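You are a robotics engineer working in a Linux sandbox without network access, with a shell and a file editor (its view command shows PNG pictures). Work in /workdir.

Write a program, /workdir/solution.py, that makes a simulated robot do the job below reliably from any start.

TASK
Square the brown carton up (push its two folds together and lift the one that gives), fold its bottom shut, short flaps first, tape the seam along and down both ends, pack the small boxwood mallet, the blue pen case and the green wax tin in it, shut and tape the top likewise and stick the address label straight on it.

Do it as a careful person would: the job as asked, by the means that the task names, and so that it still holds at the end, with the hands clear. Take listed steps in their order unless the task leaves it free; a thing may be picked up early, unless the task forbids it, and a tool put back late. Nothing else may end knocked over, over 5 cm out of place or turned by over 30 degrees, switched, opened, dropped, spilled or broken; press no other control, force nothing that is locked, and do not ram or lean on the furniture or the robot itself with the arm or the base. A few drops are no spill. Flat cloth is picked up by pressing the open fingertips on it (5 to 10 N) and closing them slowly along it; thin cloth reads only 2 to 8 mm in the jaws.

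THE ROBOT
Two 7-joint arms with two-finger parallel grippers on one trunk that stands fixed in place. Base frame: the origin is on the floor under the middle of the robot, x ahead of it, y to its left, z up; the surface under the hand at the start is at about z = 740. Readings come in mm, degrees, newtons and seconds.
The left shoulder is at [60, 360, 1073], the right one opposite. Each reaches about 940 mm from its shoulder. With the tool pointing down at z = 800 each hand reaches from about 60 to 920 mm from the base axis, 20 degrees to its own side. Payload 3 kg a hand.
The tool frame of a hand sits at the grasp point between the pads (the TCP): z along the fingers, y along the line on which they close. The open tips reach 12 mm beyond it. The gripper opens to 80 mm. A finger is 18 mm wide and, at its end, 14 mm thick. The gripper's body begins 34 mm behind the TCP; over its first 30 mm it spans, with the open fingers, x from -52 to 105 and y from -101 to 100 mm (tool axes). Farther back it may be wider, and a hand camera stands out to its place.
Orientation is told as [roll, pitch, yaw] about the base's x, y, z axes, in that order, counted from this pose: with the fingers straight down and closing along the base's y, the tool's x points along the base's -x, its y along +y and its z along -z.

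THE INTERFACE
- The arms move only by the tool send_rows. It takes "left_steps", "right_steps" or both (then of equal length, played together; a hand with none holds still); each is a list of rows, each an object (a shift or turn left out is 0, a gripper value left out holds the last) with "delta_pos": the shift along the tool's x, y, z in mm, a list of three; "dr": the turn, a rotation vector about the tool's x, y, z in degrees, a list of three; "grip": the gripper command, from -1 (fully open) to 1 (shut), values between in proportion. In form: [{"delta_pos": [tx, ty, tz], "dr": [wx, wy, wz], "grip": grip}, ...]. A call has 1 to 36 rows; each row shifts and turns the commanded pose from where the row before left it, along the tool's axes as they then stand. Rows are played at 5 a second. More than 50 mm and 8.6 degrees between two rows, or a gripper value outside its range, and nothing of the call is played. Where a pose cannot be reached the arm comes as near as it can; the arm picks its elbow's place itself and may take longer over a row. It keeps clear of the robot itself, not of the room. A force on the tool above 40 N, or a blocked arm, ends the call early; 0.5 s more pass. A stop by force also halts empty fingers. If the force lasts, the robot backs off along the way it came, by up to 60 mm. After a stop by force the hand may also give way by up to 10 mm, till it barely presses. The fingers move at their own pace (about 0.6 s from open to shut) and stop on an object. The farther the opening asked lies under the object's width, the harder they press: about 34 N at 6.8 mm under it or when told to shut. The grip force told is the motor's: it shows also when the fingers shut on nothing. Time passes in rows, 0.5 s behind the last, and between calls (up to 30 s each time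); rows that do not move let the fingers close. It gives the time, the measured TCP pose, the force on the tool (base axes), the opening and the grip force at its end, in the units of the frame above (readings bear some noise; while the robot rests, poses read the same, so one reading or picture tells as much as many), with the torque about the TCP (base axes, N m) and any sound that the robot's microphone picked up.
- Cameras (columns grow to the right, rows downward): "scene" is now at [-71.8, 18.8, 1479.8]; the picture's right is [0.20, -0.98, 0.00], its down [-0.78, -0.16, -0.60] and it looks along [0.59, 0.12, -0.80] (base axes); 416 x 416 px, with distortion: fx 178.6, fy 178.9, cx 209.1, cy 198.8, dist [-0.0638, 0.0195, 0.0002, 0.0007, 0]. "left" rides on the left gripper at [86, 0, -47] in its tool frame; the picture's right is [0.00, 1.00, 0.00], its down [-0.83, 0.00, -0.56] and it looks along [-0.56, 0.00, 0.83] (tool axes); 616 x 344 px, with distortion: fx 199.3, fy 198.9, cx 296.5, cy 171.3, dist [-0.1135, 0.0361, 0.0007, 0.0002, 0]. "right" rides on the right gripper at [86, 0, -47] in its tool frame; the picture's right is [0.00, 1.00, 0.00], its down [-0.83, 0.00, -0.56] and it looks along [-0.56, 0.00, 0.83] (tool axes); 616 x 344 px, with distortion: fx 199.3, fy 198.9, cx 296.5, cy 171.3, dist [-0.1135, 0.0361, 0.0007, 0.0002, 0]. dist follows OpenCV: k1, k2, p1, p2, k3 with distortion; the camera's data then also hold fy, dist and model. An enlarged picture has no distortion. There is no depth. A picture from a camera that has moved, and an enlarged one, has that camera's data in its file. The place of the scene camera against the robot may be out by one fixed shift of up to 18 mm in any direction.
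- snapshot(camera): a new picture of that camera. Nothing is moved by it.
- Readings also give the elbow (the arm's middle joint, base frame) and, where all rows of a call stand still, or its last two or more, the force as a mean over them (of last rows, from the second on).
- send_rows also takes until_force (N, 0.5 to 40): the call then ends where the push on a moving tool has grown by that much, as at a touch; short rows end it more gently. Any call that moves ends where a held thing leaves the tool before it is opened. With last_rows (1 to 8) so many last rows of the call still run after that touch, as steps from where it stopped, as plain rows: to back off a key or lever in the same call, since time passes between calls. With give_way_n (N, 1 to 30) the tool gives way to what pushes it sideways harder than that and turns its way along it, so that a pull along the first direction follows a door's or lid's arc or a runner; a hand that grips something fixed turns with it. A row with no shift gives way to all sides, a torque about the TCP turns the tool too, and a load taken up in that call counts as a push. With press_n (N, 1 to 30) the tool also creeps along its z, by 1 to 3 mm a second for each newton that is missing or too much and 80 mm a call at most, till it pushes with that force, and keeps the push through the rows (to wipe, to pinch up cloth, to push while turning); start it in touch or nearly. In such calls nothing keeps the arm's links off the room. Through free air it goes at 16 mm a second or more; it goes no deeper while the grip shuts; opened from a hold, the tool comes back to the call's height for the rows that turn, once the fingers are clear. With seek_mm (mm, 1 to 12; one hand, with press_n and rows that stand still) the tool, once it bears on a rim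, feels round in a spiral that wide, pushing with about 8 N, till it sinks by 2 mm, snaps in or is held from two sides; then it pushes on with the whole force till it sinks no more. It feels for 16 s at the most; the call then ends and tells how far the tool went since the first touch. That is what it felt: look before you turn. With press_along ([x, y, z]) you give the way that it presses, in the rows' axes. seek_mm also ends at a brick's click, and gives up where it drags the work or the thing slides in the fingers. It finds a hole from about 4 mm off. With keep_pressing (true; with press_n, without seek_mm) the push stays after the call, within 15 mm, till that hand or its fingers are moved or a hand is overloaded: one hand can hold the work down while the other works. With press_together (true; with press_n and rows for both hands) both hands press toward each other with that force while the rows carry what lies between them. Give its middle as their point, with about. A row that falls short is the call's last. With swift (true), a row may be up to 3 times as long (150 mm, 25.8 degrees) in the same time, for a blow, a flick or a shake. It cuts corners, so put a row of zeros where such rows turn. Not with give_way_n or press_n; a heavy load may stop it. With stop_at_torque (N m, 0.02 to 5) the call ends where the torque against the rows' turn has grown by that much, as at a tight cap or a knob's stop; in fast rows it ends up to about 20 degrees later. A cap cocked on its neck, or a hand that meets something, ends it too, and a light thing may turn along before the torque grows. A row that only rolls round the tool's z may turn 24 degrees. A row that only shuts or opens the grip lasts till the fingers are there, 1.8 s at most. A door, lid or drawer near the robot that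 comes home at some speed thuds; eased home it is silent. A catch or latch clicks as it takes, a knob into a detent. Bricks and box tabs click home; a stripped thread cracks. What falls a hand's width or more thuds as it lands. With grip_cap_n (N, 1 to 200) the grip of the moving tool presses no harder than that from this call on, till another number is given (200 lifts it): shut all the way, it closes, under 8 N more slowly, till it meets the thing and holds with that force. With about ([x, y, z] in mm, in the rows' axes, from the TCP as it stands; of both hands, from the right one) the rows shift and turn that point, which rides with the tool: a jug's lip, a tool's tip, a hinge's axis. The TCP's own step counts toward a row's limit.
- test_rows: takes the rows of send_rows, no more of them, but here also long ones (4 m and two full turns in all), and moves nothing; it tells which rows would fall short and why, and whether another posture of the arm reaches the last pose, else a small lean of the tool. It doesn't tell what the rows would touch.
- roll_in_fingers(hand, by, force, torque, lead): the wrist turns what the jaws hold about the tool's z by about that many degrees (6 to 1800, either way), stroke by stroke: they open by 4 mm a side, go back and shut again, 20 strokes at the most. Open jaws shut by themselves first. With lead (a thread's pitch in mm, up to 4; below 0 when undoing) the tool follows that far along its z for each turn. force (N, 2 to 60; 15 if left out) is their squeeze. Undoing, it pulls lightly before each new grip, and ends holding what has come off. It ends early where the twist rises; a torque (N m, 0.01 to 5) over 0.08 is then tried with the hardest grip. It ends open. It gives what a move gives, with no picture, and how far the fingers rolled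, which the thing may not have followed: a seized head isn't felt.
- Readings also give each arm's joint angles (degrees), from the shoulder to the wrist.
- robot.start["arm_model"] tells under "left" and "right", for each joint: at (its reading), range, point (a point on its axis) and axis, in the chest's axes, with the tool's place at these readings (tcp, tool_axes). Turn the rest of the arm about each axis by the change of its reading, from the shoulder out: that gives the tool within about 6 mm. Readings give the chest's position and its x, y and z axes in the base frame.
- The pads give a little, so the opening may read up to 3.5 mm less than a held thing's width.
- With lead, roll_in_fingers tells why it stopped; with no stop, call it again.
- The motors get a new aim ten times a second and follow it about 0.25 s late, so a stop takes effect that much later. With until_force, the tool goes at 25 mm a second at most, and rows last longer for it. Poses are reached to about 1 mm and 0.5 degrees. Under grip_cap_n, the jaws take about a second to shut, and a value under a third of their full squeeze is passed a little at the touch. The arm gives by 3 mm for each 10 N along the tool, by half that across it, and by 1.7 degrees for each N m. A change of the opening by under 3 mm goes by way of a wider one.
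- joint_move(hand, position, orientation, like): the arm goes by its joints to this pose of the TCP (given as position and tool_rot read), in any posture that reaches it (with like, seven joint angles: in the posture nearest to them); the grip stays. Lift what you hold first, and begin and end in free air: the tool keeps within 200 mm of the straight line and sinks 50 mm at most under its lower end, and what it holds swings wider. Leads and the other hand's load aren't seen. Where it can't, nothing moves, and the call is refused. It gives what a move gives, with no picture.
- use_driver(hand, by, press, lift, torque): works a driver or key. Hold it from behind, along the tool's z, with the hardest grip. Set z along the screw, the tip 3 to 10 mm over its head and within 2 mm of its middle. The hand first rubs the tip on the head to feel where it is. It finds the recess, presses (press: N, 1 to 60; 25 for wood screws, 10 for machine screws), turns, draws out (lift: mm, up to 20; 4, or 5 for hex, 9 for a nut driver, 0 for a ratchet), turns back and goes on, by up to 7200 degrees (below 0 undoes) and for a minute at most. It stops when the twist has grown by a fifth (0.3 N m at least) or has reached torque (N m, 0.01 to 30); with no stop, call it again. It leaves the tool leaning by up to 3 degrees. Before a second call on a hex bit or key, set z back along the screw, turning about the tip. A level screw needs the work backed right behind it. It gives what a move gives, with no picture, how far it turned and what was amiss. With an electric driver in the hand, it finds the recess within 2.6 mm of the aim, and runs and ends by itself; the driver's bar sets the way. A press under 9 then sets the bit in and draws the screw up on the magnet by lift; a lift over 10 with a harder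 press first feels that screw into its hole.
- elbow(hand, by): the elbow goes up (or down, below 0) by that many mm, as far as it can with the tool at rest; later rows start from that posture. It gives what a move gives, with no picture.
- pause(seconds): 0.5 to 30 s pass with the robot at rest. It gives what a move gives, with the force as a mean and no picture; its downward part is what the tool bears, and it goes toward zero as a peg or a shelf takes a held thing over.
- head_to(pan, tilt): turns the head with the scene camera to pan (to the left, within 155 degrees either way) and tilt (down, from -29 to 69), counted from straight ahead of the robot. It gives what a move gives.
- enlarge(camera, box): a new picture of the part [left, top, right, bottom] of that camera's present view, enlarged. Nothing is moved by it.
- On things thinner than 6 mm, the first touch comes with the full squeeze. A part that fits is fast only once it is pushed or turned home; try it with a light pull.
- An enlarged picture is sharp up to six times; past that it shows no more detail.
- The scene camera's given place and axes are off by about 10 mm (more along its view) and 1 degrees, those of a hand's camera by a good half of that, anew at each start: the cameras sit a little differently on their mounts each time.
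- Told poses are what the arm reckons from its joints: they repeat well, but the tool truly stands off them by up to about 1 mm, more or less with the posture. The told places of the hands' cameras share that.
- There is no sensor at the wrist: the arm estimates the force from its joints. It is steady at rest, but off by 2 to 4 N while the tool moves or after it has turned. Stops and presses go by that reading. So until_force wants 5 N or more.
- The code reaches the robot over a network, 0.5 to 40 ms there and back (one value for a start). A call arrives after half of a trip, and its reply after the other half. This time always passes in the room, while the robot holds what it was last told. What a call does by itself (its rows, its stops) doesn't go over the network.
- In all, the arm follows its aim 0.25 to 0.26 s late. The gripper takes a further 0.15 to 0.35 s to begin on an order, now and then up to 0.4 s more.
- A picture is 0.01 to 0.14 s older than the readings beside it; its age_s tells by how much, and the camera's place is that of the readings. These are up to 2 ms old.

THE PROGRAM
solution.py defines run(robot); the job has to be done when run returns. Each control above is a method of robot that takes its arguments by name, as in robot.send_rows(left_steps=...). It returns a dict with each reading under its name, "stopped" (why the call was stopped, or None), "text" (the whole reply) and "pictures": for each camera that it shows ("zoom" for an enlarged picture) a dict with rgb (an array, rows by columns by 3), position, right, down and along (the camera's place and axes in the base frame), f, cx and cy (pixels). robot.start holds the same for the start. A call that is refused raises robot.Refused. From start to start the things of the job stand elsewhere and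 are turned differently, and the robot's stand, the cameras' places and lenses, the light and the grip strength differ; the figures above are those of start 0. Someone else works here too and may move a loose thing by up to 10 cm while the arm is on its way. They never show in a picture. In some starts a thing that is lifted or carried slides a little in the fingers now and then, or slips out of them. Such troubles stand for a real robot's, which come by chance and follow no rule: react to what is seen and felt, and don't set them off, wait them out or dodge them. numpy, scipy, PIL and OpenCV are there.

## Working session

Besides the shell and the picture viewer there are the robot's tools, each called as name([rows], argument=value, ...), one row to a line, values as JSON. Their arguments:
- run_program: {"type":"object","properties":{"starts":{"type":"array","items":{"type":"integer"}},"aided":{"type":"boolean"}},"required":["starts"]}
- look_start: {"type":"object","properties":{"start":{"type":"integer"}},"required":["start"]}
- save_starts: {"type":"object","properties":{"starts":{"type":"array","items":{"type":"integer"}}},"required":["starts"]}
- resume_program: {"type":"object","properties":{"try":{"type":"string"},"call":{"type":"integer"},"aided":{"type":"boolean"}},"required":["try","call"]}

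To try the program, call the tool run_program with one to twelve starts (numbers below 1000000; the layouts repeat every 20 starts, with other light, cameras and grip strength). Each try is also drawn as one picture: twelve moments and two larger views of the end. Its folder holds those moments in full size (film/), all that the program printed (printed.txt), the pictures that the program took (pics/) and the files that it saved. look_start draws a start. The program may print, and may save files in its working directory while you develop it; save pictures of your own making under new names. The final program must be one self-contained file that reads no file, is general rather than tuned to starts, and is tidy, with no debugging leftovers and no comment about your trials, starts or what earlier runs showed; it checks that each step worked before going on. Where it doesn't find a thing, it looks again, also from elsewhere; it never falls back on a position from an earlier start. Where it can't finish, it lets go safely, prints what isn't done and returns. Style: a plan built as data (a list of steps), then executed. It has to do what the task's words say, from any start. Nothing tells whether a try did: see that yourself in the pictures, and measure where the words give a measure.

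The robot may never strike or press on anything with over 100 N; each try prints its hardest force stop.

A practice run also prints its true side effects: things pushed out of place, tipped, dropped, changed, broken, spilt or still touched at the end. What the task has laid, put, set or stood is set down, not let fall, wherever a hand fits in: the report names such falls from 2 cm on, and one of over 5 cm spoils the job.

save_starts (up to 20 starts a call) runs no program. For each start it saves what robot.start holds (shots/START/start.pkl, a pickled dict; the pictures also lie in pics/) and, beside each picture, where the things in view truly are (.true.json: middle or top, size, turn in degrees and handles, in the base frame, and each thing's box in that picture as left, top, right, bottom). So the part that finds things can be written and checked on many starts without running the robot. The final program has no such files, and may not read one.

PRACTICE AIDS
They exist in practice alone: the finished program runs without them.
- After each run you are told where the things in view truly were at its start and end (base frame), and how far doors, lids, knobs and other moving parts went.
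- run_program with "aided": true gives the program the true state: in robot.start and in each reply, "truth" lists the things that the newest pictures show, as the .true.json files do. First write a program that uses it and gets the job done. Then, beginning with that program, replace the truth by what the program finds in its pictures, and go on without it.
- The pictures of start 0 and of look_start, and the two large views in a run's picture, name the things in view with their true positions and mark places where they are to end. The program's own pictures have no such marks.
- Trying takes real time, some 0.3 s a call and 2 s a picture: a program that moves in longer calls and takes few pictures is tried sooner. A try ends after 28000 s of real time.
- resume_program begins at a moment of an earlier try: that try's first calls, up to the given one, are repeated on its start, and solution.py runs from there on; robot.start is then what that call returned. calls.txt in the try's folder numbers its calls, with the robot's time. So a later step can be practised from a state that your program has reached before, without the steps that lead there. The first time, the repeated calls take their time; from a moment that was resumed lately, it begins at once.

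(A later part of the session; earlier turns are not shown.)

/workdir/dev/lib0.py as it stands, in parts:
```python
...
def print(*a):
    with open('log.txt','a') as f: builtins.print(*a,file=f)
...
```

View /tmp/ends.png

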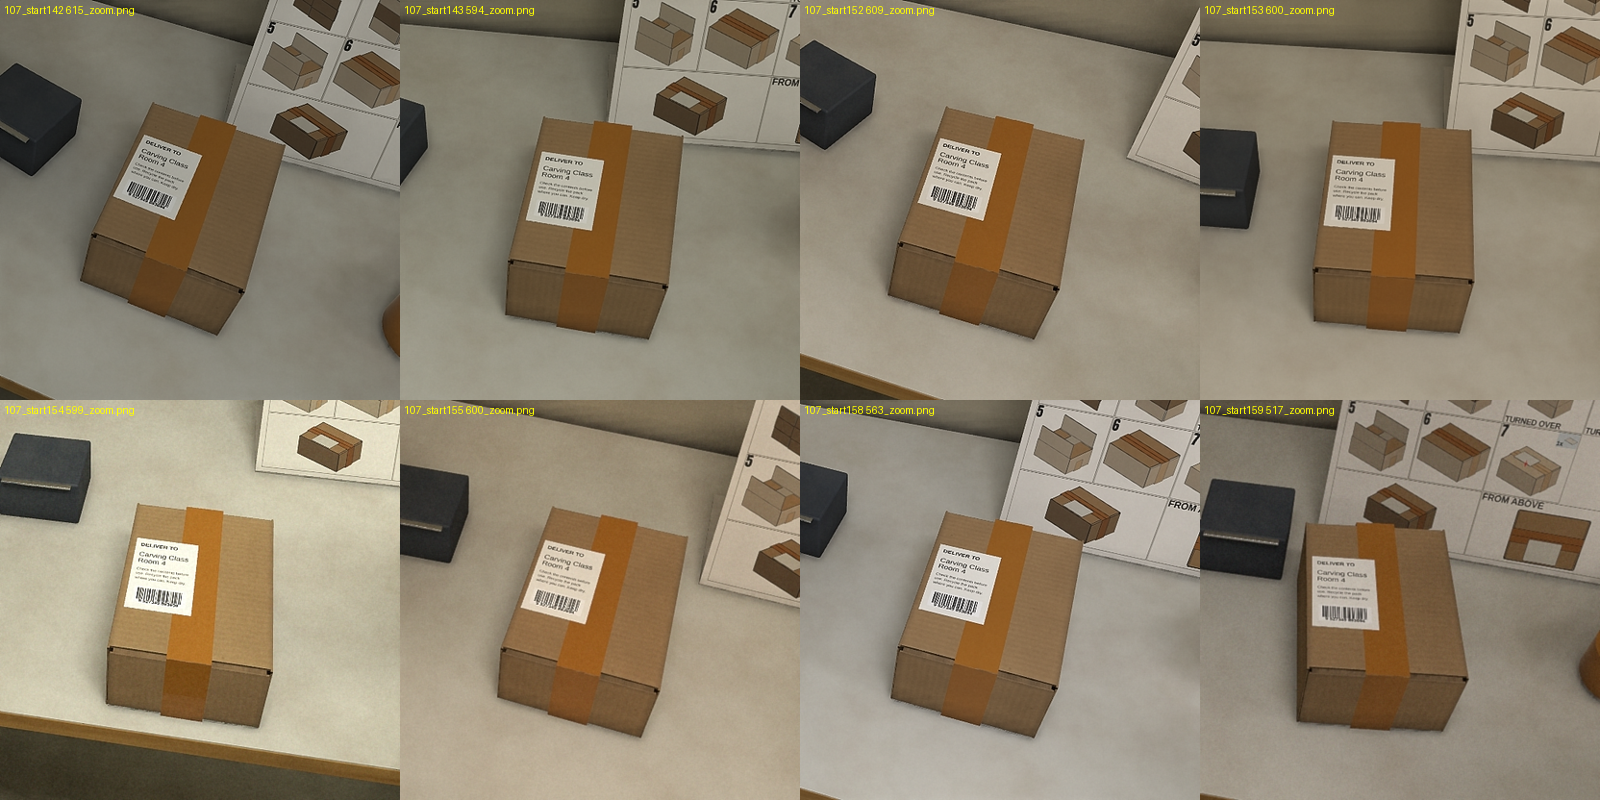

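View /tmp/far.png

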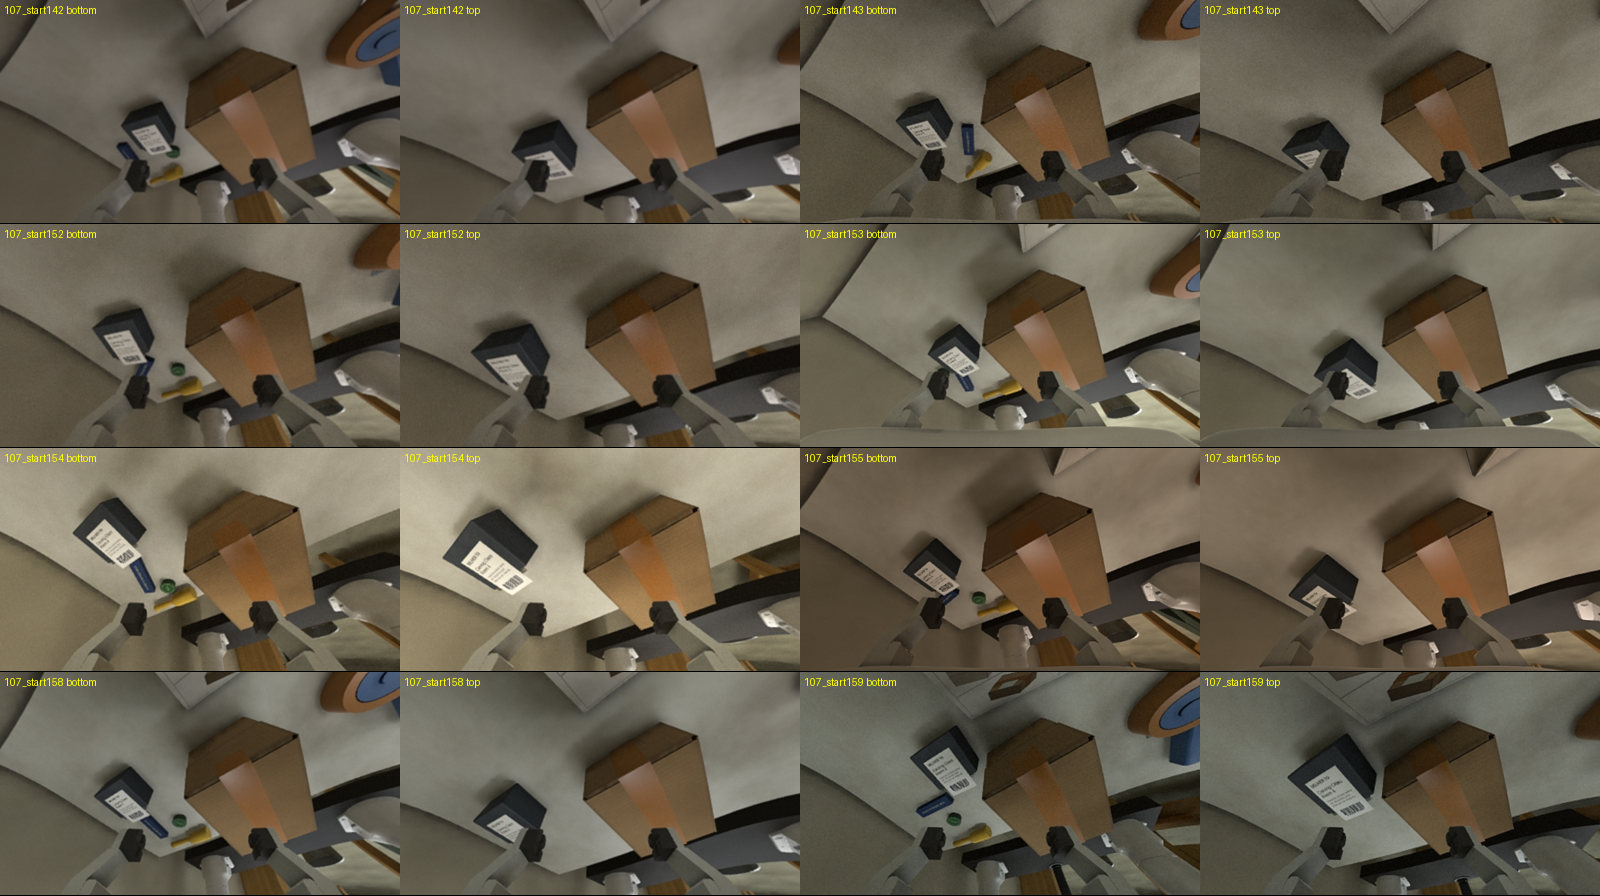

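```bash
cd /workdir; python3 -c "import ast;ast.parse(open('solution.py').read());print('parses')"; grep -n -i -E "open\(|imread|imwrite|\.save\(|pickle|np\.load|truth|debug|TODO|trial|start [0-9]|earlier run" solution.py | head -20; echo ---; grep -n -E "^(import|from) " solution.py; echo ---; grep -n "print(" solution.py; echo ---; tail -75 solution.py; md5sum solution.py
```

```text
parses
---
5:from collections import namedtuple
6:from contextlib import suppress
7:from functools import cache
8:from itertools import permutations, product
10:import cv2
11:import numpy as np
12:from scipy import ndimage, optimize, signal
13:from scipy.spatial.transform import Rotation
---
2012:            print(f"Looking again, as {trouble}")
2024:            print(f"The {name} slipped out of the fingers into the carton.")
2102:            print(f"Trouble in '{title}': {trouble}")
2111:            print("Not done: " + "; ".join(title for title, *_ in PLAN[number:]))
---
        if not table.shows_inside(name):
            raise Failed(f"the {name} does not show in the carton")

    def label(self):
        box = self.box_at_work(RIM_UPRIGHT, TAPED)
        if not self.label_place():
            self.last_hold = None
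            grasp = take_label(self.arms, self.table.locate("feeder"), box)
            self.bring_to_box(TAPED, lambda box: lay_label(self.arms, box, grasp))
        press_label(self.arms, self.table.box)
        park(self.arms)
        self.table.find_box(RIM_UPRIGHT, TAPED)
        place = self.label_place()
        if not place or abs(wrap(place.yaw - self.table.box.yaw, 180)) > 6:
            raise Failed("the label does not lie straight on the carton")

    def label_place(self):
        """Where the last view of the carton shows the label on it, or None."""
        wanted = self.table.box.moved(LABEL_END - LABEL_LENGTH / 2, LABEL_SIDE)
        place, share = self.table.view.fit(STUCK_LABEL, wanted)
        return place if share > 0.55 else None

    def let_go(self):
        """After trouble: puts back what the left hand holds, opens both hands and takes them away."""
        arms = self.arms
        with suppress(Failed, arms.robot.Refused):
            if "left" in arms.holding and self.last_hold:
                put_back(arms, self.last_hold)
        with suppress(Failed, arms.robot.Refused):
            arms.try_move(*(arms.aim[hand].with_gap(min(80, arms.gap(hand) + 20)) for hand in HANDS), dwell=3)
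            arms.try_move(*(pose.plus(25 * Z - 25 * pose.R[:, 2]) for pose in arms.aim.values()), step=8)
            park(arms)


PLAN = [
    ("find the things", Job.look_around),
    ("make room", Job.make_room),
    ("square the carton up", Job.square_up),
    ("stand the carton on its top", Job.stand_carton_up),
    ("spread the long bottom flaps", Job.spread, RIM_UPSIDE_DOWN),
    ("fold the short bottom flaps", Job.fold_shorts, RIM_UPSIDE_DOWN),
    ("fold the long bottom flaps", Job.fold_longs, RIM_UPSIDE_DOWN),
    ("tape the bottom", Job.tape, RIM_UPSIDE_DOWN),
    ("turn the carton upright", Job.turn_upright),
    ("spread the long top flaps", Job.spread, RIM_UPRIGHT),
    *((f"pack the {name}", Job.pack, name) for name in ITEMS),
    ("fold the short top flaps", Job.fold_shorts, RIM_UPRIGHT),
    ("fold the long top flaps", Job.fold_longs, RIM_UPRIGHT),
    ("tape the top", Job.tape, RIM_UPRIGHT),
    ("stick the label on", Job.label),
]


def attempt(job, title, step, arguments):
    """Tries a step up to six times; the last time, doubts from the pictures do not stop it."""
    for tries_left in reversed(range(6)):
        try:
            if job.spots:
                job.table.wary = tries_left > 0
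            if job.spots and job.table.wary:
                job.keep_room()
            step(job, *arguments)
            return True
        except (Failed, job.arms.robot.Refused) as trouble:
            print(f"Trouble in '{title}': {trouble}")
            job.let_go()
    return False


def run(robot):
    job = Job(robot)
    for number, (title, step, *arguments) in enumerate(PLAN):
        if not attempt(job, title, step, arguments):
            print("Not done: " + "; ".join(title for title, *_ in PLAN[number:]))
            return
fcbbcdd1a40189d718200ec6b6b24ff7  solution.py
```

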